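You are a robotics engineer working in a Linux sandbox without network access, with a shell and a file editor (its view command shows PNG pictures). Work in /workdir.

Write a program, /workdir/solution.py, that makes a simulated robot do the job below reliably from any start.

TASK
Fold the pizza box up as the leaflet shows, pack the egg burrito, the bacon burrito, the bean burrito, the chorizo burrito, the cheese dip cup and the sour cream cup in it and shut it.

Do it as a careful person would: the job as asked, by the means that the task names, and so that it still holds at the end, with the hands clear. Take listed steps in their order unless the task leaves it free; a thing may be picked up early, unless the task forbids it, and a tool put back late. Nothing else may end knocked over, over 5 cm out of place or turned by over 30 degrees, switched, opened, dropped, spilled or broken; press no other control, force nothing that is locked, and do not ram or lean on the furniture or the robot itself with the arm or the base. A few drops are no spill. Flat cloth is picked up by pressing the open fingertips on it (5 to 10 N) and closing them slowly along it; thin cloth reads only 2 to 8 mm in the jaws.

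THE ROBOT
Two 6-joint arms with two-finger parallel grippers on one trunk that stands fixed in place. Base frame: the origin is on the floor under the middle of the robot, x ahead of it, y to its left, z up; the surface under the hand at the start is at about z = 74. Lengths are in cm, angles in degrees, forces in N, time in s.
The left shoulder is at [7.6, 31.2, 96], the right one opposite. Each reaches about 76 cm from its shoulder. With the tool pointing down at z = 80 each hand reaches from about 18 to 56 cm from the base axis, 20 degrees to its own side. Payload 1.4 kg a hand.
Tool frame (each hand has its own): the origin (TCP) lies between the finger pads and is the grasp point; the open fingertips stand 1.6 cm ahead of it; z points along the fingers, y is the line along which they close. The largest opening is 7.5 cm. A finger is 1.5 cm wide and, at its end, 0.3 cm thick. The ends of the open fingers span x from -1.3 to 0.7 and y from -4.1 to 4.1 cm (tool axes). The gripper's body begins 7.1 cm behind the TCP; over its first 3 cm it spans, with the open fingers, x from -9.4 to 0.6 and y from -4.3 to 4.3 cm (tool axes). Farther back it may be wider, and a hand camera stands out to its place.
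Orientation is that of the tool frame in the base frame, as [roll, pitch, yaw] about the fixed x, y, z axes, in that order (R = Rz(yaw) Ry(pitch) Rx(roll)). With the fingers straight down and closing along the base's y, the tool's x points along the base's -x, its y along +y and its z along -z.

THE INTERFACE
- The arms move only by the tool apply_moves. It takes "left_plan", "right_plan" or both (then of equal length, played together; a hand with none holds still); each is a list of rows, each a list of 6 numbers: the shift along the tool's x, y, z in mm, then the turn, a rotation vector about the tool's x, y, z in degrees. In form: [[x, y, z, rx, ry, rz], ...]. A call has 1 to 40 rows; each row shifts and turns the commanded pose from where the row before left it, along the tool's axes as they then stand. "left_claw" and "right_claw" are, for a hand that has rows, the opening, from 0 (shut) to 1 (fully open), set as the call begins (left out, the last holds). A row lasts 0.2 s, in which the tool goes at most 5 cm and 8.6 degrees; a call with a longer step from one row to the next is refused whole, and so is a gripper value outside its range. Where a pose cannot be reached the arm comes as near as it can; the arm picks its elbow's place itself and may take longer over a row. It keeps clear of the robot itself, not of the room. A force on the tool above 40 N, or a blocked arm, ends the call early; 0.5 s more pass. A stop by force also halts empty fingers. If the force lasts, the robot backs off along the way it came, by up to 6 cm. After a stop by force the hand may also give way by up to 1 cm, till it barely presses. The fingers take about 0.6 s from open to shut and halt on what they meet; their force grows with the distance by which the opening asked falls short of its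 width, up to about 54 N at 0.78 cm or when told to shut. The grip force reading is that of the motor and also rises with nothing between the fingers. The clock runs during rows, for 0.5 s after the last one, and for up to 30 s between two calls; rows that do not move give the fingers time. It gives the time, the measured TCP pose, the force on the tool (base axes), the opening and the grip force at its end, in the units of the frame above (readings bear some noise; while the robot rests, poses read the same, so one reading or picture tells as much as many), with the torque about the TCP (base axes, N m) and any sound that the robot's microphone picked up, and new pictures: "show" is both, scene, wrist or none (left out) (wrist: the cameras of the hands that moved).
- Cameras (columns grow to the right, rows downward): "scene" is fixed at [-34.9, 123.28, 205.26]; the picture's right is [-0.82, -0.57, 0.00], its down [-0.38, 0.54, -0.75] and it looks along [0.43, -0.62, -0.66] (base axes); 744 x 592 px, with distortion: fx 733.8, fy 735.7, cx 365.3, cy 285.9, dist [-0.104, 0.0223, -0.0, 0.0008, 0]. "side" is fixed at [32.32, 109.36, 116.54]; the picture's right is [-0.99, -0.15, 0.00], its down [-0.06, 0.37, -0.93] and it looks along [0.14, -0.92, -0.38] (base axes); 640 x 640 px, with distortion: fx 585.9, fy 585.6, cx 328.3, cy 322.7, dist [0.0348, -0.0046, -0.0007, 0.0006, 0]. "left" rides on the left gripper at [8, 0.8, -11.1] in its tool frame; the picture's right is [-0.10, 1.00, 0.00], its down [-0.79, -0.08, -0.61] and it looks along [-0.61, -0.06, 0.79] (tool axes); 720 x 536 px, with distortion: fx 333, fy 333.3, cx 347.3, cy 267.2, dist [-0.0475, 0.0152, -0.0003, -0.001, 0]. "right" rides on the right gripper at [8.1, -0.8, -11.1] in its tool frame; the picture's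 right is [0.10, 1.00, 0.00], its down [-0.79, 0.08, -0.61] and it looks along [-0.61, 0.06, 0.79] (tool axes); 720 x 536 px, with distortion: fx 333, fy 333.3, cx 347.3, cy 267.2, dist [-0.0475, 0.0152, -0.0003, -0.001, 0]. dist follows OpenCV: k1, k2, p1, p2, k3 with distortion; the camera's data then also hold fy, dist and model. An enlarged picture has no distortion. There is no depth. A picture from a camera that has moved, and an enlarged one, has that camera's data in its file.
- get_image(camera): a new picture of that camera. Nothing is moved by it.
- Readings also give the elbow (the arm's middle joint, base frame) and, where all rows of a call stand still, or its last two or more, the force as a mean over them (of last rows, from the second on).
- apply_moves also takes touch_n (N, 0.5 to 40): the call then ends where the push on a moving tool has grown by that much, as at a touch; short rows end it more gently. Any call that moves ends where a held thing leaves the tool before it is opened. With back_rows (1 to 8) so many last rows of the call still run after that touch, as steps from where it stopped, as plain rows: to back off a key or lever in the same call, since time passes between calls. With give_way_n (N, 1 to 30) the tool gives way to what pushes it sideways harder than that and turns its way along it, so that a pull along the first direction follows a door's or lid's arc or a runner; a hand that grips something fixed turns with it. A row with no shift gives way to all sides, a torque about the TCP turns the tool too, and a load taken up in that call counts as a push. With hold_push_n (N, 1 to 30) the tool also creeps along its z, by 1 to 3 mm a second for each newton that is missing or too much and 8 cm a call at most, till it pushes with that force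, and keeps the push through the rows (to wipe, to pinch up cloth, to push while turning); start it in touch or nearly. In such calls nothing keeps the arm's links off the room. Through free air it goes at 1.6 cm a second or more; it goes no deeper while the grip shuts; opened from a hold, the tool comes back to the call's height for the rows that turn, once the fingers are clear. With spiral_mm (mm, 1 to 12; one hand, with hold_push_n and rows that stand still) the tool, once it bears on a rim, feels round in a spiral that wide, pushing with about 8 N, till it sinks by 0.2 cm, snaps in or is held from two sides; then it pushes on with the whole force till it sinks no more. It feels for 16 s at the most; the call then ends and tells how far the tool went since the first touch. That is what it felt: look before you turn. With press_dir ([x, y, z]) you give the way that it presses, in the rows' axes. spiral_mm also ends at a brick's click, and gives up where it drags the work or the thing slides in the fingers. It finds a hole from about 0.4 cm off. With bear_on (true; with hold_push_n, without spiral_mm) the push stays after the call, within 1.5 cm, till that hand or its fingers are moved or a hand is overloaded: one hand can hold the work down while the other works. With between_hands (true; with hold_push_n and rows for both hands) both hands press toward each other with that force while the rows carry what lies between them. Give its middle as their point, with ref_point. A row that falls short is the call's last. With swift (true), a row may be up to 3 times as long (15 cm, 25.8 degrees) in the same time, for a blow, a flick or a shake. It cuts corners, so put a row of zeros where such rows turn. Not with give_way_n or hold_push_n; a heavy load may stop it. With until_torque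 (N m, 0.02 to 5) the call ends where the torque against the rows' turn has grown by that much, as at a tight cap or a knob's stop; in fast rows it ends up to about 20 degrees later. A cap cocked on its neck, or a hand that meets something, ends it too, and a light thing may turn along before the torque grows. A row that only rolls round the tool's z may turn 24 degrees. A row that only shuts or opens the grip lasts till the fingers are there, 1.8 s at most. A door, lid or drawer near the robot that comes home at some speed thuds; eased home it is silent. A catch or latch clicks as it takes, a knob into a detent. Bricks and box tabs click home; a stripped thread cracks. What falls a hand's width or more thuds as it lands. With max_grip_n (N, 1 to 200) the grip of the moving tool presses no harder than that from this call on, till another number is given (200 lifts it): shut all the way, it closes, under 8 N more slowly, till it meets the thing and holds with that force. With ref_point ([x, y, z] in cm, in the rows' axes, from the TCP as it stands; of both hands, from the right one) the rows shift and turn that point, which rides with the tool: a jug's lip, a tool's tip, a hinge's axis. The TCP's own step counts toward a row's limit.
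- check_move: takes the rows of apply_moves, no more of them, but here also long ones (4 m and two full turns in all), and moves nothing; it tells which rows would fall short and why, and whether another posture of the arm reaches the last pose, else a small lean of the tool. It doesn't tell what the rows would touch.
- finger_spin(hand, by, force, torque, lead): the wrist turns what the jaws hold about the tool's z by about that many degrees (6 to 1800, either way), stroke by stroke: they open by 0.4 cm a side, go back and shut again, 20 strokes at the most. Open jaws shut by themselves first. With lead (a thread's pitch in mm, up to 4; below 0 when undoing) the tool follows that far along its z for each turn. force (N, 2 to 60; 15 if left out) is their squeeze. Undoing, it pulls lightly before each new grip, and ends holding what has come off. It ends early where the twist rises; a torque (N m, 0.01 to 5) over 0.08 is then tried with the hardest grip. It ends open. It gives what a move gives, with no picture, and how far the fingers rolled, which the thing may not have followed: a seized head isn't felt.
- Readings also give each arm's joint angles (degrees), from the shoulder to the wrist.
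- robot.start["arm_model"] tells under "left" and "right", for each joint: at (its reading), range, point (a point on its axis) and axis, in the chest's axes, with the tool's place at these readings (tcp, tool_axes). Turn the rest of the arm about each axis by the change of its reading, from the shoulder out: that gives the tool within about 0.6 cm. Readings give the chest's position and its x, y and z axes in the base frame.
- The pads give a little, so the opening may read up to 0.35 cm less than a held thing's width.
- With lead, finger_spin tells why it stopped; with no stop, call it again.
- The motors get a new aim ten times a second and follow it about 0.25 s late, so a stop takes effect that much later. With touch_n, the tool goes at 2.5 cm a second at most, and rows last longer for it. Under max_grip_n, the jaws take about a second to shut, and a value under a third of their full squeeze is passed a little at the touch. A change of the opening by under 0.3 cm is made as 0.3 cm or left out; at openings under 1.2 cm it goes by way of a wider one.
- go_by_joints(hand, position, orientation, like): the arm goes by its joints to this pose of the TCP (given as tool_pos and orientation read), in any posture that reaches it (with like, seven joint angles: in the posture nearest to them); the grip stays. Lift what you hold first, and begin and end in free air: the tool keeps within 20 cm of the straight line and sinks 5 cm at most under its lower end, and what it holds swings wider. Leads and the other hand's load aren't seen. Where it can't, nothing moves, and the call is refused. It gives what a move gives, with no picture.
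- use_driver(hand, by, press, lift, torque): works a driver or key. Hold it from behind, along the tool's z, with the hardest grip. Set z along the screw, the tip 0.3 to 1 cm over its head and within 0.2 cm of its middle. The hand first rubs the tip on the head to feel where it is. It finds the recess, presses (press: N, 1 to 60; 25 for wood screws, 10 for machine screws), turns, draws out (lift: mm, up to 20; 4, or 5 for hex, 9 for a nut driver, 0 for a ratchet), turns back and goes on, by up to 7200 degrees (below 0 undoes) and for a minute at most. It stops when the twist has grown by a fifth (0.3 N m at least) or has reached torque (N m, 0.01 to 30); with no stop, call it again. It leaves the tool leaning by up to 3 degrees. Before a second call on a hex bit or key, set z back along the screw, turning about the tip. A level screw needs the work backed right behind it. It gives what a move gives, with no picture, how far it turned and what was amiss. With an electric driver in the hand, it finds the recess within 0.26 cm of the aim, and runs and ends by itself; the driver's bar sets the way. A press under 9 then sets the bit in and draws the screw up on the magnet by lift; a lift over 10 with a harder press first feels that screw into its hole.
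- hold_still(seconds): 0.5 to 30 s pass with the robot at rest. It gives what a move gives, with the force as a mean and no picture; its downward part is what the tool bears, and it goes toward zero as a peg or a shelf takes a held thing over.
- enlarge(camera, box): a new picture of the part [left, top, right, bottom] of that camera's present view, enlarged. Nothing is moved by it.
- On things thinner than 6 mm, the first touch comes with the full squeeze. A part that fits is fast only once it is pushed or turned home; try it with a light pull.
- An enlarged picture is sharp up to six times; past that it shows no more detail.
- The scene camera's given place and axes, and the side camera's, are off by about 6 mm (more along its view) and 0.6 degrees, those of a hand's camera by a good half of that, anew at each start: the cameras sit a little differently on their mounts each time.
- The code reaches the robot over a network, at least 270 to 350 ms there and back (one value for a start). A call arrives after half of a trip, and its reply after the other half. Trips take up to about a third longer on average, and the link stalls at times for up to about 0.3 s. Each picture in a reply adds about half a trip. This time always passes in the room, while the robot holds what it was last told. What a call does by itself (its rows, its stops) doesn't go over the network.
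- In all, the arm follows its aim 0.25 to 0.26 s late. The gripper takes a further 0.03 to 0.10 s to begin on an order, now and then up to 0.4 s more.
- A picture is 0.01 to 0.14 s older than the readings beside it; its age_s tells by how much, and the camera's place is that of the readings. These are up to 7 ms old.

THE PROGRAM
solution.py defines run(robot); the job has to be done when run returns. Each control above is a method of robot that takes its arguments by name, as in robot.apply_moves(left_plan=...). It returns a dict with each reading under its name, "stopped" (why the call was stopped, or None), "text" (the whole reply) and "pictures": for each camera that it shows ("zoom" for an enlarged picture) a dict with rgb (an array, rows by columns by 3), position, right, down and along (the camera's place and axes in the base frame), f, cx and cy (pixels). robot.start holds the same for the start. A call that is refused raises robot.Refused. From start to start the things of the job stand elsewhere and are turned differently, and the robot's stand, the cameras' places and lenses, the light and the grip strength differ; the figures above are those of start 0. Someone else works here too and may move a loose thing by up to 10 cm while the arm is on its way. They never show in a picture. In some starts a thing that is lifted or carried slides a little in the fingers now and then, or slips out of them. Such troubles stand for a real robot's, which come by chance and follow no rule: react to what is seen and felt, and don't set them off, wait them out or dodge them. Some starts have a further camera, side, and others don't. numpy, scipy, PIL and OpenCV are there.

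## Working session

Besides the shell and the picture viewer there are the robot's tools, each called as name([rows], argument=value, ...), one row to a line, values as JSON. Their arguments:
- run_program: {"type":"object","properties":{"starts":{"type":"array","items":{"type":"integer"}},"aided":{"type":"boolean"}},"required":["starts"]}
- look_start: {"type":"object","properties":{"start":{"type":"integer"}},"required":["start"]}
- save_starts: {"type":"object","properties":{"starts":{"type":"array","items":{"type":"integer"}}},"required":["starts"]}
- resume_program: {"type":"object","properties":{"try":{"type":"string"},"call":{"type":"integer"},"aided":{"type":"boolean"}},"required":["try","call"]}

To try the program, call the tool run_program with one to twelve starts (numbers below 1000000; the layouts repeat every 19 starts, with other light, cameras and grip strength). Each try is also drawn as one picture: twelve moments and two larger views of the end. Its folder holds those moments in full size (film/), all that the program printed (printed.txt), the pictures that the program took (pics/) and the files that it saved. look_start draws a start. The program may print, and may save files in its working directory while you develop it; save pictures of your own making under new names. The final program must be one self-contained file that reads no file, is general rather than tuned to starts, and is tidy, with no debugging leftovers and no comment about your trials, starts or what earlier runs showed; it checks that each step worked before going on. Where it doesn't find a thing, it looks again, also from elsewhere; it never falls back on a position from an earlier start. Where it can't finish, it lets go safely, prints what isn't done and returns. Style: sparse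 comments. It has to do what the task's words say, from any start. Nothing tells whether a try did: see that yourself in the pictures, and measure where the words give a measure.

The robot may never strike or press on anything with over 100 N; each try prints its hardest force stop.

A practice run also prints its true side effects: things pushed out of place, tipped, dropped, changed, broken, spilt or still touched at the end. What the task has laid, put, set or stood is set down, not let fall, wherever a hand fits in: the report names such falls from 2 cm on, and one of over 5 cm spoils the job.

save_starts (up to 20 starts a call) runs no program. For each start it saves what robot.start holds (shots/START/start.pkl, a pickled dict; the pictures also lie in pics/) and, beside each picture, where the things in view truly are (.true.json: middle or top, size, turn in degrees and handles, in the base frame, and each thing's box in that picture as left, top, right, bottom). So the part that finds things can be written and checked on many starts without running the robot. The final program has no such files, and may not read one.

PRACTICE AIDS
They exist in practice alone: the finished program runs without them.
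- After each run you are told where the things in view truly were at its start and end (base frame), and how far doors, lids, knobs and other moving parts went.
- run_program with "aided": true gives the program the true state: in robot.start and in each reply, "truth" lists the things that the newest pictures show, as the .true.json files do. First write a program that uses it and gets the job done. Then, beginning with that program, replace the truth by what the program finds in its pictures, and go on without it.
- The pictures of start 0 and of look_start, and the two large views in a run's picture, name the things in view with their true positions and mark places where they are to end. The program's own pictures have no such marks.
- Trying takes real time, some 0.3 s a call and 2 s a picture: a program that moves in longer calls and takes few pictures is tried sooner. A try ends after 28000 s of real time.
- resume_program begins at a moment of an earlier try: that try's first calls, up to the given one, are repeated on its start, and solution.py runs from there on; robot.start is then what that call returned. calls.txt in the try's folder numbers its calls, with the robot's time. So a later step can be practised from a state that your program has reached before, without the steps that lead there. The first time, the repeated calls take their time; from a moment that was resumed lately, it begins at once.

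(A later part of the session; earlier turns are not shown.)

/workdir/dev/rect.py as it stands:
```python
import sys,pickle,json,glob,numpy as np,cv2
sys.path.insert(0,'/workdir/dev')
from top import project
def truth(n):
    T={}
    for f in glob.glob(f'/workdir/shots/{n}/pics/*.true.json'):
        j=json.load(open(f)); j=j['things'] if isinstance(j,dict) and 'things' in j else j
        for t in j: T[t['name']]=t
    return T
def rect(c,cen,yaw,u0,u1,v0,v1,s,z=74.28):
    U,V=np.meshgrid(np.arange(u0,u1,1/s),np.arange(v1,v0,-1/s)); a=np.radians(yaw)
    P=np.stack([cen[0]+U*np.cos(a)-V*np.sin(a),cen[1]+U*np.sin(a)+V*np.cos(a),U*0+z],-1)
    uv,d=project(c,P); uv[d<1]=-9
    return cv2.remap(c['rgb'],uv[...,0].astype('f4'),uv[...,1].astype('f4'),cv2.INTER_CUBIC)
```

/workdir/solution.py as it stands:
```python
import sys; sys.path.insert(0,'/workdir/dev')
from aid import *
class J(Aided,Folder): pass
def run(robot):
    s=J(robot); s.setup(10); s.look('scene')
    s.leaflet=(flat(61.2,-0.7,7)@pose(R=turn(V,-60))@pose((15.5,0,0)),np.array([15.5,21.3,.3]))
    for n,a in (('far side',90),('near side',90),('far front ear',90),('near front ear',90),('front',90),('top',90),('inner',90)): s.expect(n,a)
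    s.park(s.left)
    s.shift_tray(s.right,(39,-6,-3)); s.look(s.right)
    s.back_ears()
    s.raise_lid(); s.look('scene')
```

```bash
cd /workdir; cat dev/src/3_arm.py dev/src/4_cell.py
```

```text
# ---------------------------------------------------------------- the arms

LOWEST = np.array([-148, -88, 2, -88, 2, -118.])
HIGHEST = np.array([173, 118, 175, 88, 178, 118.])
STIFFNESS = np.array([80, 80, 80, 10, 10, 10.])  # N m per radian
FRICTION = np.array([.25, .8, .55, .55, .5, .4])  # degrees by which a moving joint trails
FLANGE = np.array([[0, 0, 1.], [0, 1, 0], [-1, 0, 0]])
# Balls (x, y, z, radius) that cover a finger, the rest of the hand, and the links behind it.
FINGER = np.array([(-.3, .2, 1., .6), (-.4, .5, -.8, .9), (-.8, 1., -3, 1.3), (-3, .6, -3.8, 1.1),
                   (-1, 1.5, -6, 1.6), (-4.4, 1.5, -6.3, 1.6), (-7.8, 1.5, -6.8, 1.5)])
HAND = np.array([(x, y, -9, 2.) for x in (-7.8, -4.4, -1) for y in (-2.8, 2.8)]
                + [(-4.4, 0, -12, 3.8), (-4.4, 0, -16.6, 3.8), (4, 0, -11.5, 1.3), (9.2, .8, -12, 2.7)])
LINKS = {3: np.array([(0, 0, 0, 4.4), (7.2, 0, 4.8, 4.4)]),
         2: np.array([(0, 0, 0, 5.2), (3, 0, 6, 4.6)] + [(x, 0, 6, 4.8) for x in (8, 12, 16, 20)]),
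         1: np.array([(0, 0, z, 5.) for z in (11, 16, 21)])}
TIP_BALLS, FINGER_BALLS, HAND_BALLS = 4, 2 * len(FINGER), 2 * len(FINGER) + len(HAND) + 2


class Arm:
    """Kinematics and give of one arm, and what was last asked of it."""

    def __init__(self, name):
        self.name, self.side = name, 1 if name == 'left' else -1
        self.base = np.array([6., 30. * self.side, 96.])
        self.aim = self.sent = self.reading = None
        self.opening, self.grip, self.twist = 7.5, 0., np.zeros(3)
        self.trail = np.zeros(6)
        self.offsets = np.zeros(6)  # true joint angles less their readings
        self.bias = np.zeros(3)  # what the last picture showed of the error that is left
        self.shift = np.zeros(3)  # the camera's place less its given place
        self.load = None

    @property
    def pose(self):
        return pose(self.bias) @ self.true(self.reading)

    @property
    def goal(self):
        return pose(self.bias) @ self.true(self.aim)

    def true(self, reading, offsets=None):
        return self.links(self.joints(reading)[0] + (self.offsets if offsets is None else offsets))[-1]

    def as_read(self, T):
        return self.links(self.joints(pose(-self.bias) @ T)[0] - self.offsets)[-1]

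    def bearing(self, p):
        return np.degrees(np.arctan2(p[..., 1] - self.base[1], p[..., 0] - self.base[0]))

    def joints(self, T):
        """The joint angles for tool poses, and the degrees left to the nearest limit."""
        wrist = at(T, (-4.4, 0, -16.63))
        swing = self.bearing(wrist)
        R = turn(UP, -swing) @ rot(T)
        yaw = np.degrees(np.arcsin(np.clip(R[..., 1, 2], -1, 1)))
        pitch = np.degrees(np.arctan2(-R[..., 2, 2], R[..., 0, 2]))
        left = np.swapaxes(turn(V, pitch) @ turn(UP, yaw) @ FLANGE, -1, -2) @ R
        roll = np.degrees(np.arctan2(left[..., 1, 0], left[..., 0, 0]))
        out = norm((wrist - self.base)[..., :2]) - 2 - 7.4 * cos(pitch)
        high = wrist[..., 2] - self.base[2] + 7.4 * sin(pitch)
        upper, fore, span = 26.4, math.hypot(24.5, 6), np.hypot(out, high)
        lift = np.degrees(np.arctan2(high, out)
                          + np.arccos(np.clip((upper ** 2 + span ** 2 - fore ** 2) / (2 * upper * span), -1, 1)))
        drop = np.degrees(np.arctan2(high - upper * sin(lift), out - upper * cos(lift)) - math.atan2(6, 24.5))
        q = np.stack([-self.side * swing, 90 - lift, lift - drop, pitch + drop,
                      90 + self.side * yaw, -self.side * roll], -1)
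        read = q - self.offsets
        return q, np.minimum(4 * (upper + fore - span) - 4, np.minimum(read - LOWEST, HIGHEST - read).min(-1))

    def links(self, q):
        """The frames of the six joints and of the tool."""
        steps = [pose(self.base, turn(UP, -self.side * q[..., 0])), pose((2, 0, 0), turn(V, q[..., 1])),
                 pose((0, 0, 26.4), turn(V, q[..., 2] - 90)), pose((24.5, 0, 6), turn(V, q[..., 3])),
                 pose((7.4, 0, 0), turn(UP, self.side * (q[..., 4] - 90)) @ FLANGE),
                 pose(R=turn(UP, -self.side * q[..., 5])), pose((4.4, 0, 16.63))]
        frames = steps[:1]
        for step in steps[1:]:
            frames.append(frames[-1] @ step)
        return frames

    def levers(self, q, point):
        """The joints' torques for each newton along x, y and z at the point."""
        axes = (-self.side * UP, V, V, V, -self.side * U, -self.side * UP)
        return np.stack([np.cross(spin(rot(frame), axis), (point - pos(frame)) / 100)
                         for frame, axis in zip(self.links(q), axes)], -2)

    def pushing(self, T, force, spot=TIP):
        """The pose to ask for, so that the soft arm stays at T while a spot of the tool pushes with the force."""
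        q = self.joints(T)[0]
        return self.links(q + np.degrees(spin(self.levers(q, at(T, spot)), force) / STIFFNESS))[-1]

    def force(self):
        """The push at the fingertips, from how far the joints fall short."""
        q, weight = self.joints(self.reading)[0], 1 / np.array([.4, .7, 1., .1, .1, .1])
        torque = np.radians(self.joints(self.aim)[0] - q) * STIFFNESS
        return np.linalg.lstsq(self.levers(q, at(self.reading, TIP)) * weight[:, None], torque * weight, rcond=None)[0]

    def balls(self, q, opening):
        frames = self.links(q)
        fingers = np.stack([(FINGER + [0, opening / 2, 0, 0]) * [1, side, 1, 1] for side in (-1, 1)], 1).reshape(-1, 4)
        parts = [(frames[-1], fingers), (frames[-1], HAND * [1, self.side, 1, 1])]
        parts += [(frames[i], balls) for i, balls in LINKS.items()]
        if self.load is not None:
            parts.append((frames[-1], self.load))
        middles = [balls[:, :3] @ np.swapaxes(rot(T), -1, -2) + pos(T)[..., None, :] for T, balls in parts]
        return np.concatenate(middles, -2), np.concatenate([balls[:, 3] for _, balls in parts])


def block_gap(middles, radii, block):
    frame, half = block
    return (norm(np.maximum(abs((middles - pos(frame)) @ rot(frame)) - half, 0)) - radii).min(-1)


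def ball_gap(middles, radii, others, other_radii):
    squares = (middles ** 2).sum(-1)[..., None] + (others ** 2).sum(-1) - 2 * middles @ others.T
    return (np.sqrt(np.maximum(squares, 0)) - radii[:, None] - other_radii).min((-1, -2))


def upright(heading, lean=0., toward=0.):
    """The tool pointing down with its camera toward the heading, then leant to point toward another one."""
    return turn(spin(turn(UP, toward), -V), lean) @ turn(UP, np.asarray(heading, float) + 180) @ DOWN


def stances(leans=(0, 12, 24, 36), step=30):
    heading, lean, toward = grid(range(0, 360, step), leans, range(0, 360, 30))
    keep = (lean > 0) | (toward == 0)
    return upright(heading[keep], lean[keep], toward[keep]), lean[keep]


CROSSBAR = pose((4, 0, 87.75)), np.array([12.6, 45, 4.25])


def calibrate(arms, sightings, place):
    """Set the joints' offsets from pictures of the box: (arm, view, fit). Gives the box's place."""
    slop = np.diag(np.square([.4, .4, .4, .2, .2, .2]))
    weights = [np.linalg.cholesky(np.linalg.inv(fit.doubt[ERROR, ERROR] + slop)).T for _, _, fit in sightings]

    def misses(x):
        parts = [x[:12] / np.tile([.6, 2.5, 2.5, 4, 3, 3], 2), (x[12:] - place[[0, 1, 5]]) / 4]
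        for (arm, view, fit), weight in zip(sightings, weights):
            tool = arm.true(view.reading, x[:12].reshape(2, 6)[arms.index(arm)])
            error = inverse(view.pivot) @ box_pose(fit.state[PLACE]) @ inverse(flat(*x[12:])) @ tool
            parts.append(weight @ (np.concatenate([rotvec(rot(error)), pos(error)]) - fit.state[ERROR]))
        return np.concatenate(parts)

    x = least_squares(misses, np.concatenate([np.zeros(12), place[[0, 1, 5]]]), loss='soft_l1', max_nfev=15).x
    for arm, offsets in zip(arms, x[:12].reshape(2, 6)):
        arm.offsets = offsets
    return np.array([x[12], x[13], TABLE, 0, 0, x[14]])
# ---------------------------------------------------------------- moving about

class Cell:
    """The robot, what is known of the things before it, and safe moves among them."""

    def __init__(self, robot):
        self.robot = robot
        self.left, self.right = self.arms = Arm('left'), Arm('right')
        self.place, self.angles = None, np.zeros(len(NAMES))
        self.items, self.leaflet = {}, None
        self.random = np.random.default_rng(0)
        self.note(robot.start)
        for arm in self.arms:
            self.take_over(arm)

    @property
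    def box(self):
        return box_pose(self.place)

    def other(self, arm):
        return self.right if arm is self.left else self.left

    def angle(self, panel):
        return self.angles[NAMES.index(panel)]

    def expect(self, panel, angle):
        self.angles[NAMES.index(panel)] = angle

    def note(self, reply):
        for arm in self.arms:
            turned = Rotation.from_euler('xyz', reply[arm.name + '_orientation'], degrees=True)
            arm.reading = pose(reply[arm.name + '_tool_pos'], turned.as_matrix())
            arm.opening, arm.grip = reply[arm.name + '_gripper_width'], reply[arm.name + '_gripper_force']
            arm.twist = rot(arm.reading).T @ reply[arm.name + '_wrist_torque']

    def take_over(self, arm):
        """Make the commanded pose a known one."""
        arm.aim = arm.sent = arm.reading
        arm.trail = np.zeros(6)
        orientation = Rotation.from_matrix(rot(arm.aim)).as_euler('xyz', degrees=True)
        try:
            self.note(self.robot.go_by_joints(hand=arm.name, position=pos(arm.aim).tolist(), orientation=orientation.tolist(),
                                              like=np.insert(arm.joints(arm.aim)[0], 2, 0).tolist()))
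        except self.robot.Refused:
            pass

    def move(self, arm, way, rows=None, opening=None, squeeze=None, speed=3., swing=6.5):
        """Lead the tool through the poses. Tells whether it came through without a stop."""
        way = arm.as_read(np.reshape(way, (-1, 4, 4)))
        aims, last = [], arm.aim
        for goal, least in zip(way, np.broadcast_to(rows or 1, len(way))):
            count = max(least, math.ceil(norm(pos(goal) - pos(last)) / speed),
                        math.ceil(norm(rotvec(rot(last).T @ rot(goal))) / swing))
            aims += list(blend(last, goal, np.arange(1, count + 1) / count))
            last = goal
        options = {} if squeeze is None else {'max_grip_n': squeeze}
        if opening is not None:
            options[arm.name + '_claw'] = float(np.clip(opening / 7.5, 0, 1))
        while aims:
            reply = self.play(arm, aims[:40], options)
            if not reply['stopped']:
                aims = aims[40:]
            elif 'held thing left' in reply['stopped'] and arm.load is None:
                aims = aims[int(re.search(r'row (\d+)', reply['stopped']).group(1)):] or aims[-1:]
            else:
                return False
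            if 'out of reach' in reply['text']:
                return False
        return True

    def play(self, arm, aims, options):
        plan = []
        for aim in aims:
            before, q = arm.joints(np.array([arm.aim, aim]))[0]
            arm.trail = np.clip(arm.trail + np.clip((q - before) / .3, -1, 1), -1, 1)
            goal = arm.links(np.clip(q + arm.trail * FRICTION, LOWEST + .5, HIGHEST - .5))[-1]
            step = inverse(arm.sent) @ goal
            shift, swing = pos(step), rotvec(rot(step))
            share = min(1, 4.9 / max(norm(shift), 1e-6), 8.5 / max(norm(swing), 1e-6))
            plan.append([round(float(x), 4) for x in (*(shift * share * 10), *(swing * share))])
            arm.aim, arm.sent = aim, arm.sent @ pose(shift * share, turn(swing * share, 1.))
        reply = self.robot.apply_moves(**{arm.name + '_plan': plan}, **options)
        self.note(reply)
        if 'now the measured one' in reply['text']:
            arm.aim = arm.sent = arm.reading
            arm.trail = np.zeros(6)
        return reply

    def set_grip(self, arm, opening, squeeze=200, rows=4):
        return self.move(arm, arm.goal, rows, opening, squeeze)

    def settle(self, arm, goal, within=.12):
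        """Bring the free tool onto the pose."""
        self.move(arm, goal)
        for _ in range(3):
            miss = pos(goal) - pos(arm.pose)
            if norm(miss) < within:
                break
            self.move(arm, pose(miss * .9) @ arm.goal, 2)

    # ---- clearance

    def panel_blocks(self, skip=()):
        if self.place is None:
            return []
        return [(frame @ pose((*(outline.max(0) + outline.min(0)) / 2, 0)), np.array([*np.ptp(outline, axis=0) / 2, CARD]))
                for name, frame, outline in zip(NAMES, self.box @ panel_frames(self.angles), OUTLINES)
                if name not in skip]

    def item_blocks(self, skip=()):
        return [(flat(*spot, TABLE + SIZES[name][2] / 2), SIZES[name] / 2)
                for name, spot in self.items.items() if name not in skip]

    def own_room(self, arm, way, opening, others):
        """The room left to the joints' limits, the crossbar and the other arm."""
        q, slack = arm.joints(way)
        middles, radii = arm.balls(q, opening)
        room = np.minimum((slack - 2) / 3, block_gap(middles[..., :HAND_BALLS, :], radii[:HAND_BALLS], CROSSBAR) - .8)
        if others is None:
            others = [self.other(arm).pose, self.other(arm).goal]
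        for T in others:
            other = self.other(arm)
            room = np.minimum(room, ball_gap(middles, radii, *other.balls(other.joints(T)[0], 5.)) - 2.2)
        return room, middles, radii

    def room(self, arm, way, opening=0., skip=(), free=FINGER_BALLS, others=None):
        """The least clearance at each pose, in cm. The first so many balls of the fingers may touch card."""
        room, middles, radii = self.own_room(arm, way, opening, others)
        room = np.minimum(room, (middles[..., TIP_BALLS:, 2] - radii[TIP_BALLS:]).min(-1) - TABLE + 1)
        for block in self.item_blocks(skip):
            room = np.minimum(room, block_gap(middles, radii, block) - .4)
        if self.leaflet is not None:
            room = np.minimum(room, block_gap(middles, radii, self.leaflet) - .5)
        for block in self.panel_blocks(skip):
            room = np.minimum(room, block_gap(middles[..., free:, :], radii[free:], block) + .3 * (free > 0))
        return room

    def choose(self, arm, ways, cost, force=None, spot=TIP, others=None, **options):
        """The best of the ways (by stance, then by step) and its score, which is below -20 if it is barred."""
        room = self.room(arm, ways, others=others, **options).min(1)
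        if force is not None:
            loaded = self.own_room(arm, arm.pushing(ways, force, spot), options.get('opening', 0.), others)[0]
            room = np.minimum(room, loaded.min(1) + .5)
        score = np.minimum(room, 2.5) - cost + np.where(room < 0, room * 10 - 30, 0)
        return int(score.argmax()), score.max()

    def pick_way(self, arm, ways, cost, force=None, **options):
        best, score = self.choose(arm, ways, cost, force, **options)
        if score < -42:
            raise Failed(f'the {arm.name} hand has no room')
        return best

    def travel(self, arm, goal, opening=None):
        """Go through free air to the pose, round whatever is in the way."""
        if norm(pos(arm.aim) - pos(arm.reading)) > 2.5:
            self.move(arm, arm.pose, 4)
        start, end = arm.joints(np.array([arm.goal, goal]))[0]
        wide = max(arm.opening, opening or 0)
        shares = np.linspace(0, 1, 9)[:, None]
        for scatter in (0, 8, 16, 28, 40):
            count = 120 if scatter else 1
            noise = self.random.normal(size=(count, 2, 6)) * [1, .7, .7, 1, .8, .8] * scatter
            noise += self.random.normal(size=(count, 1, 6)) * scatter * .7 + np.array([0, -.5, -.3, 0, 0, 0]) * scatter
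            vias = start + (end - start) * np.array([[.25], [.75]]) + noise
            knots = np.concatenate([np.tile(start, (count, 1, 1)), vias, np.tile(end, (count, 1, 1))], 1)
            q = (knots[:, :-1, None] + (knots[:, 1:] - knots[:, :-1])[:, :, None] * shares).reshape(count, -1, 6)
            way = arm.links(np.clip(q, LOWEST + arm.offsets, HIGHEST + arm.offsets))[-1]
            room = np.minimum(self.room(arm, way, wide, free=0), pos(way)[..., 2] - TABLE - 2)
            # Close to either end, the way need not be roomier than that end is.
            need = np.minimum(room[:, :1] - .3 + .35 * norm(pos(way) - pos(way[:, :1])),
                              room[:, -1:] - .3 + .35 * norm(pos(way) - pos(way[:, -1:])))
            short = np.maximum(np.minimum(need, 1.8) - room, 0).max(1)
            best = (short * 100 + norm(np.diff(pos(way), axis=1)).sum(1) + .1 * norm(np.diff(q, axis=1)).sum(1)).argmin()
            if short[best] < .02 * scatter + .01:
                break
        else:
            raise Failed(f'no free way for the {arm.name} hand')
        knots, way = np.clip(knots[best], LOWEST + arm.offsets + 1, HIGHEST + arm.offsets - 1), []
        for a, b in zip(knots, knots[1:]):
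            ends = arm.links(np.array([a, b]))[-1]
            count = math.ceil(max(abs(b - a).max() / 5, norm(pos(ends[1]) - pos(ends[0])) / 2.6, .1))
            way += list(arm.links(a + (b - a) * np.arange(1, count + 1)[:, None] / count)[-1])
        if not self.move(arm, way, opening=opening,
                         squeeze=None if opening is None else 200, speed=4., swing=7.5):
            raise Failed(f'the {arm.name} hand was stopped on its way')

    def park(self, arm):
        """Out to the arm's own side, clear of the work."""
        x, y, z = grid((26, 30), (40, 46, 52), (96, 102))
        spots = np.column_stack([x, y * arm.side, z])
        ways = pose(spots, upright(arm.bearing(spots) + 180))[:, None]
        self.travel(arm, ways[self.choose(arm, ways, abs(y - 46) * .02, opening=7.5, free=0)[0], 0])
```

```bash
cd /workdir; cat dev/src/6_fold.py dev/aid.py dev/dry.py dev/lg.sh
```

```text
# ---------------------------------------------------------------- folding

# Points along the edges of the two shut fingers.
SHUT_FINGERS = np.array([(x, side * (.3 + .3 * back), 1.6 - back) for back in np.arange(0, 6, .5)
                         for x in (.55, -1. - .25 * back - .07 * back ** 2) for side in (-1, 1)])


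class Folder(Eyes):
    """The steps of the leaflet."""

    def frames_of(self, panel, angles):
        states = np.tile(self.angles, (len(angles), 1))
        states[:, NAMES.index(panel)] = angles
        return self.box @ panel_frames(states)[:, NAMES.index(panel)]

    def against(self, panel, angles, spot, R):
        """Poses (by stance, then by angle) in which the shut fingers lie against the panel's outer face."""
        frames = self.frames_of(panel, angles)
        local = np.swapaxes(rot(frames), -1, -2) @ R[:, None]
        points = (SHUT_FINGERS - TIP) @ np.swapaxes(local, -1, -2) + [*spot, 0]
        outline = OUTLINES[NAMES.index(panel)]
        side, offset = np.roll(outline, -1, 0) - outline, points[..., None, :2] - outline
        over = (side[:, 0] * offset[..., 1] - side[:, 1] * offset[..., 0] > 0).all(-1)
        depth = np.where(over, points[..., 2], 0).max(-1) + CARD
        return frames @ touch(np.array([*spot, 0]) - UP * depth[..., None], local), frames[:, :3, 2]

    def push_to(self, arm, goal, way, newtons, most):
        """Push the tool to the goal against a load of about so many newtons, harder while it lags."""
        for _ in range(4):
            lag = (at(goal, TIP) - at(arm.pose, TIP)) @ way
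            if lag < .15 or newtons >= most:
                break
            newtons = min(most, newtons + min(1.5, lag * 1.4))
            self.move(arm, arm.pushing(goal, way * newtons), 2)
        return lag

    def press(self, arm, spots, newtons, avoid):
        """Hold the card down at one of the spots, clear of the other hand's poses."""
        R, lean = stances()
        spots = at(self.box, np.array(spots, float))
        ways = touch(spots[:, None, None] + np.outer([7, 0], UP), R[:, None]).reshape(-1, 2, 4, 4)
        way = ways[self.pick_way(arm, ways, np.tile(lean * .02, len(spots)), np.outer([0, -newtons], UP), others=avoid)]
        self.travel(arm, way[0], 0)
        self.move(arm, [pose(UP * 1.2) @ way[1], pose(UP * -.5) @ way[1], arm.pushing(way[1], -UP * newtons)], (1, 4, 5))

    def lift_off(self, arm, opening=None, height=6.):
        """Stop pushing, let go and back away upward."""
        here = arm.pose
        self.move(arm, here, 3)
        if opening is not None:
            self.set_grip(arm, opening)
        outward = turn(UP, arm.bearing(pos(here))) @ V
        lean = np.arange(0, 31, 5.)
        ways = pose(pos(here) + UP * height * np.array([[.5], [1]]), turn(-outward, np.outer(lean, [.5, 1])) @ rot(here))
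        room = self.own_room(arm, ways, arm.opening, None)[0].min(1)
        self.move(arm, ways[(np.minimum(room, .5) - lean * .01).argmax()])

    def grip_wall(self, arm, spots, avoid, moves=(np.eye(4),), gap=4.):
        """Pinch a standing wall at one of the spots (point, normal), such that the hand can follow the moves."""
        spots = np.array(spots, float)
        which, sign, lean = grid(range(len(spots)), (1, -1), range(-42, 43, 7))
        point, normal = np.swapaxes(spots[which.astype(int)], 0, 1)
        heading = np.degrees(np.arctan2(normal[:, 1], normal[:, 0])) + 90 * sign
        grips = self.box @ pose(point, turn(normal, lean) @ upright(heading))
        ways = np.array([pose(UP * 6), np.eye(4), *moves]) @ grips[:, None]
        way = ways[self.pick_way(arm, ways, abs(lean) * .02 + which * .1, -UP * 8, others=avoid, opening=gap, skip=NAMES)]
        self.travel(arm, way[0], gap)
        self.move(arm, way[1], 4)
        self.move(arm, way[1], 5, 0, 40)
        return way[1]

    def shift_tray(self, arm, spot):
        move = pose(UP * .3) @ flat(*spot) @ inverse(self.box)
        grip = self.grip_wall(arm, [((u, -10.3, 3.6), V) for u in (0, -4, 4)], None, [move])
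        self.move(arm, [pose(UP * .3) @ grip, move @ grip, pose(UP * -.4) @ move @ grip], 2, speed=1.5, swing=2.5)
        self.place = np.array([*spot[:2], TABLE, 0, 0, spot[2]])
        self.lift_off(arm, 4.)

    def ear_sweep(self, arm, ear, others=None):
        angles = np.array([-14, *np.linspace(0, 162, 10)])
        R, lean = stances((0, 8, 16, 24, 32), 15)
        facing = R[:, :, 0] @ -self.box[:3, 1]
        R, cost = R[facing > .7], (lean * .04 + 3 * (1 - facing))[facing > .7]
        height = np.sign(OUTLINES[NAMES.index(ear)][0, 0]) * 3.4
        ways, normals = self.against(ear, angles, (height, 4.), R)
        ways = np.concatenate([pose(UP * 4.5) @ ways[:, :1], ways], 1)
        forces = np.vstack([np.zeros((2, 3)), normals[1:] * np.linspace(.7, 2.2, 10)[:, None]])
        best, score = self.choose(arm, ways, cost, forces, others=others, skip=[ear])
        return score, ways[best], forces

    def back_ears(self):
        ears = ('near back ear', 'far back ear')
        plans = {arm: [self.ear_sweep(arm, ear, []) for ear in ears] for arm in self.arms}
        arm = max(self.arms, key=lambda a: min(plan[0] for plan in plans[a]))
        holder = self.other(arm)
        spots = [(u, v, .3) for u in (0, -5, 5) for v in ((24, 32) if holder is self.left else (-6,))]
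        self.park(arm)
        self.press(holder, spots, 15, [T for plan in plans[arm] for T in plan[1][::3]])
        for ear in ears:
            _, way, forces = self.ear_sweep(arm, ear)
            self.travel(arm, way[0], 0)
            self.look(arm)
            self.settle(arm, way[1])
            loaded = arm.pushing(way, forces)
            self.move(arm, loaded[2:], 2)
            self.push_to(arm, way[-1], unit(forces[-1]), norm(forces[-1]), 5)
            self.look(arm)
            self.move(arm, [*loaded[-2:6:-1], way[6]])
            self.lift_off(arm)
            self.expect(ear, 92)
            self.look(arm)
        self.lift_off(holder)

    def lid_way(self, arm, slopes, radius, others=None):
        """The way of a shut hand that pushes the lid from behind, while the lid stands at these slopes."""
        slopes = np.array(slopes, float)
        angles = np.tile(self.angles, (len(slopes), 1))
        angles[:, NAMES.index('back')] = np.minimum(slopes * .62, 90)
        angles[:, NAMES.index('lid')] = slopes - angles[:, NAMES.index('back')]
        frames = self.box @ panel_frames(angles)[:, NAMES.index('lid')]
        u, swing, roll, least = grid((0, -4, 4), range(-45, 46, 15), range(0, 360, 15), (25, 35, 45))
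        drop = np.clip(slopes - 80, least[:, None], 80)
        R = rot(self.box) @ turn(UP, swing[:, None]) @ turn(U, drop - 90) @ turn(UP, roll[:, None]) @ DOWN
        ways = touch(at(frames, np.column_stack([u, u * 0 + radius, u * 0 - .5])[:, None]), R)
        return ways, abs(swing) * .015 + abs(u) * .1 + least * .02 + 2 * abs(R[:, 0, 2, 0]), frames[:, :3, 2]

    def raise_lid(self):
        arm, holder = self.left, self.right
        ways, cost, normals = self.lid_way(arm, np.linspace(12, 95, 7), 22.5)
        entry = np.array([pose(self.box[:3, 1] * 7 + UP * 1), np.eye(4)]) @ ways[:, :1]
        ways = np.concatenate([entry[:, :1], ways], 1)
        way = ways[self.pick_way(arm, ways, cost, others=[], skip=('back', 'lid', 'flap', 'near wing', 'far wing'))]
        tilt = self.box @ pose((0, -10.8, 0), turn(U, 15)) @ pose((0, 10.8, 0)) @ inverse(self.box)
        self.park(arm)
        grip = self.grip_wall(holder, [((u, -10.3, 3.6), V) for u in (0, -4, 4)], list(way[::2]), [tilt])
        self.travel(arm, way[0], 0)
        self.move(holder, [blend(grip, tilt @ grip, .5), tilt @ grip], 4)
        self.look(arm)
        self.move(arm, way[1], 6)
        self.look(arm)
        self.move(holder, [blend(grip, tilt @ grip, .5), grip, holder.pushing(grip, -UP * 8)], 4)
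        self.look(arm)
        self.move(arm, arm.pushing(way[2:], normals[1:]), 3)
        self.look(arm)
        self.move(arm, way[-2::-1], 2)
        self.expect('back', 26)
        self.expect('lid', 12)
        self.lift_off(holder, 4.)
        self.look(holder)
"""practice harness: logging, truth, resume"""
import sys,pickle,glob,time,builtins,copy,traceback
sys.path.insert(0,'/workdir/dev')
import core
from core import *
np.set_printoptions(suppress=True,precision=1,linewidth=200)
TN={'far side':'right side','near side':'left side','far front ear':'right front ear','far back ear':'right back ear','near front ear':'left front ear','near back ear':'left back ear','front':'front wall','top':'wall top','inner':'inner wall','back':'back wall','lid':'lid','far wing':'right lid wing','near wing':'left lid wing','flap':'lid flap'}
SHORT={n:''.join(w[0] for w in n.split()) if ' ' in n else n for n in NAMES}
_log=open('log.txt','w'); _txt=open('text.txt','w')
def log(*a): builtins.print(*a,file=_log,flush=True)
core.print=lambda *a,**k:(log('PRINT',*a),builtins.print(*a,**k))
def fmt(angles,least=1.5): return ' '.join(f'{SHORT[n]}={a:.0f}' for n,a in zip(NAMES,angles) if abs(a)>least)
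class Spy:
    def __init__(s,robot):
        s.r=robot; s.start=robot.start; s.Refused=robot.Refused; s.n=0; s.truth={}; s.fresh=set(); s.take(robot.start); s.cell=None; s.t=robot.start['t']
    def take(s,r):
        if r.get('truth'): s.fresh={t['name'] for t in r['truth']}
        for t in r.get('truth') or []: s.truth[t['name']]=t
        s.t=r.get('t',getattr(s,'t',0)) or getattr(s,'t',0)
    def __getattr__(s,name):
        def call(**k):
            r=getattr(s.r,name)(**k); s.n+=1; s.take(r); builtins.print('#',s.n,name,r['text'],file=_txt,flush=True)
            if name=='apply_moves':
                extra=[l for l in r['text'].split('\n') if l and not l.startswith(('left_','right_','t:','chest','head','left joints','right joints','stops so far'))]
                if extra: log('   TXT',s.n,extra)
            return r
        return call
    def state(s):
        t=s.truth.get('pizza box')
        if not t: return None,None
        return np.array([*t['centre'][:2],74,0,0,t['yaw']],float),np.array([s.truth.get('pizza box '+TN.get(n,''),{}).get('now',0) for n in NAMES],float)
    def items(s): return {n:np.array([*t['centre'][:2],t.get('yaw',0)],float) for n,t in s.truth.items() if n in SIZES}
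class Logged:
    quiet=False; tag=''
    def __init__(s,robot,resume=None):
        s.spy=Spy(robot); super().__init__(s.spy); s.spy.cell=s; s.base=0
        if robot.start['t']>0:
            for f in sorted(glob.glob('/workdir/runs/*/state.pkl'))[::-1]:
                S=[]; fh=open(f,'rb')
                try:
                    while 1: S.append(pickle.load(fh))
                except EOFError: pass
                c=[x for x in S if x[0]<=robot.start['t']+.01]
                if c and robot.start['t']-c[-1][0]<8 and all(norm(pos(a.reading)-pos(b.reading))<.05 for a,b in zip(s.arms,c[-1][2]['arms'])):
                    s.__dict__.update(c[-1][2]); s.spy.n=c[-1][1]; log('resumed from',f,c[-1][1]); break
            else: log('resumed without state')
        s.fh=open('state.pkl','wb')
    def save(s):
        pickle.dump((s.spy.t,s.spy.n,{k:v for k,v in s.__dict__.items() if k not in('robot','spy','fh','tag','quiet')}),s.fh); s.fh.flush()
    def move(s,arm,*a,**k):
        ok=super().move(arm,*a,**k); s.save(); f=sys._getframe(1); names=[]
        while f and len(names)<2: names.append(f'{f.f_code.co_name}:{f.f_lineno}'); f=f.f_back
        if not s.quiet:
            B=inverse(s.box) if s.place is not None else np.eye(4)
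            log(f"#{s.spy.n} {'<'.join(names)} {arm.name[0]} tip={at(B@arm.pose,TIP)} F={rot(B)@arm.force()} w={arm.opening:.2f} g={arm.grip:.0f}"+('' if ok else ' STOP'))
        return ok
    def record(s,camera,picture,**more):
        arm=getattr(s,camera,None); p=dict(picture); p['rgb']=cv2.imencode('.png',p['rgb'])[1]
        pickle.dump(dict(n=s.spy.n,camera=camera,picture=p,reading=arm and arm.reading,shift=arm and arm.shift,opening=arm and arm.opening,force=arm and arm.force(),truth=s.spy.state(),fresh=s.spy.fresh,items=s.spy.items(),raw=s.spy.truth.get('pizza box'),**more),open(f'look_{s.spy.n:04d}.pkl','wb'))
def load(run,pat='*'):
    for f in sorted(glob.glob(f'/workdir/runs/{run}*/look_{pat}.pkl')):
        d=pickle.load(open(f,'rb')); d['picture']['rgb']=cv2.imdecode(d['picture']['rgb'],1); d['file']=f; yield d
CAL={10:dict(left=([.96,-1.88,2.63,-3.64,.51,-1.37],(-.4,-.2,.5)),right=([.57,.61,-.55,1.06,3.03,1.09],(-.1,.5,-.1)))}
class Aided(Logged):
    def setup(s,start=None):
        if start in CAL:
            for a in s.arms: a.offsets,a.shift=map(np.array,CAL[start][a.name])
        s.dry=hasattr(s.spy.r,'dry'); s.items=s.spy.items()
        if s.place is None: s.place,s.angles=s.spy.state()
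    def look(s,arm,*a,**k):
        c=getattr(arm,'name',arm); p=s.robot.get_image(camera=c)['pictures'][c]
        if s.dry: return
        s.record(c,p,place=s.place.copy(),angles=s.angles.copy(),offsets=getattr(arm,'offsets',None)); pl,an=s.spy.state(); t=s.spy.truth['pizza box']
        if t['tilt']<2: s.place=pl
        for i,n in enumerate(NAMES):
            if 'pizza box '+TN.get(n,'') in s.spy.fresh: s.angles[i]=an[i]
        log(f'#{s.spy.n} LOOK',c[0],fmt(s.angles),t['centre'],t['yaw'],t['tilt']); s.save()
    def choose(s,arm,ways,*a,**k):
        b,sc=super().choose(arm,ways,*a,**k); f=sys._getframe(1)
        if f.f_code.co_name=='pick_way': f=f.f_back
        R=rot(ways[b,min(1,ways.shape[1]-1)]); log(f'   choose {f.f_code.co_name} {arm.name[0]} {sc:.1f} z={np.round(R[:,2],2).tolist()} x={np.round(R[:,0],2).tolist()}'); return b,sc
import sys,pickle,json,glob,os,runpy,time,numpy as np
from scipy.spatial.transform import Rotation as Rot
sys.path.insert(0,'/workdir/dev')
os.makedirs('/tmp/dry',exist_ok=True); os.chdir('/tmp/dry')
from rect import truth
n=sys.argv[1]
class Mock:
    Refused=Exception; dry=True
    def __init__(s):
        s.start=pickle.load(open(f'/workdir/shots/{n}/start.pkl','rb')); T=truth(n); s.c={}; s.k=0; s.rows=0
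        if len(sys.argv)>2: x,y,a=map(float,sys.argv[2:5]); T['pizza box'].update(centre=[x,y,74.1],yaw=a)
        s.start['truth']=list(T.values()); s.r=dict(s.start); s.r['text']=''; s.r['stopped']=None; s.r.pop('truth')
    def apply_moves(s,**k):
        s.r=dict(s.r)
        for h in('left','right'):
            if h+'_plan' not in k: continue
            p,R=s.c.get(h) or (np.array(s.r[h+'_tool_pos']),Rot.from_euler('xyz',s.r[h+'_orientation'],degrees=True).as_matrix())
            assert 1<=len(k[h+'_plan'])<=40
            for r in k[h+'_plan']:
                assert np.linalg.norm(r[:3])<=50 and np.linalg.norm(r[3:])<=8.6,('step',h,r)
                p=p+R@np.array(r[:3])/10; R=R@Rot.from_rotvec(r[3:],degrees=True).as_matrix()
            s.c[h]=(p,R); s.rows+=len(k[h+'_plan'])+4
            s.r[h+'_tool_pos']=list(p); s.r[h+'_orientation']=list(Rot.from_matrix(R).as_euler('xyz',degrees=True))
            s.k+=1; s.r[h+'_wrist_torque']=R@[(-1)**s.k*.8,0,0]
            if h+'_claw' in k: s.r[h+'_gripper_width']=k[h+'_claw']*7.5
        return s.r
    def get_image(s,camera): return dict(s.r,pictures={camera:s.start['pictures'].get(camera,s.start['pictures']['scene'])})
    def go_by_joints(s,**k): return s.r
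    def hold_still(s,seconds): return s.r
m=Mock(); t=time.time(); runpy.run_path('/workdir/solution.py')['run'](m); print('dry ok',m.k,'calls',round(m.rows*.2),'s sim',round(time.time()-t),'s cpu')
#!/bin/bash
d=$(ls -d /workdir/runs/* | tail -1); [ -n "$1" ] && d=$(ls -d /workdir/runs/$1* | tail -1)
echo $d; sed 's/\[ */[/g; s/  */ /g; s/:[0-9]*</</' $d/log.txt | grep -v "${2:-travel<}" | cut -c1-190
```

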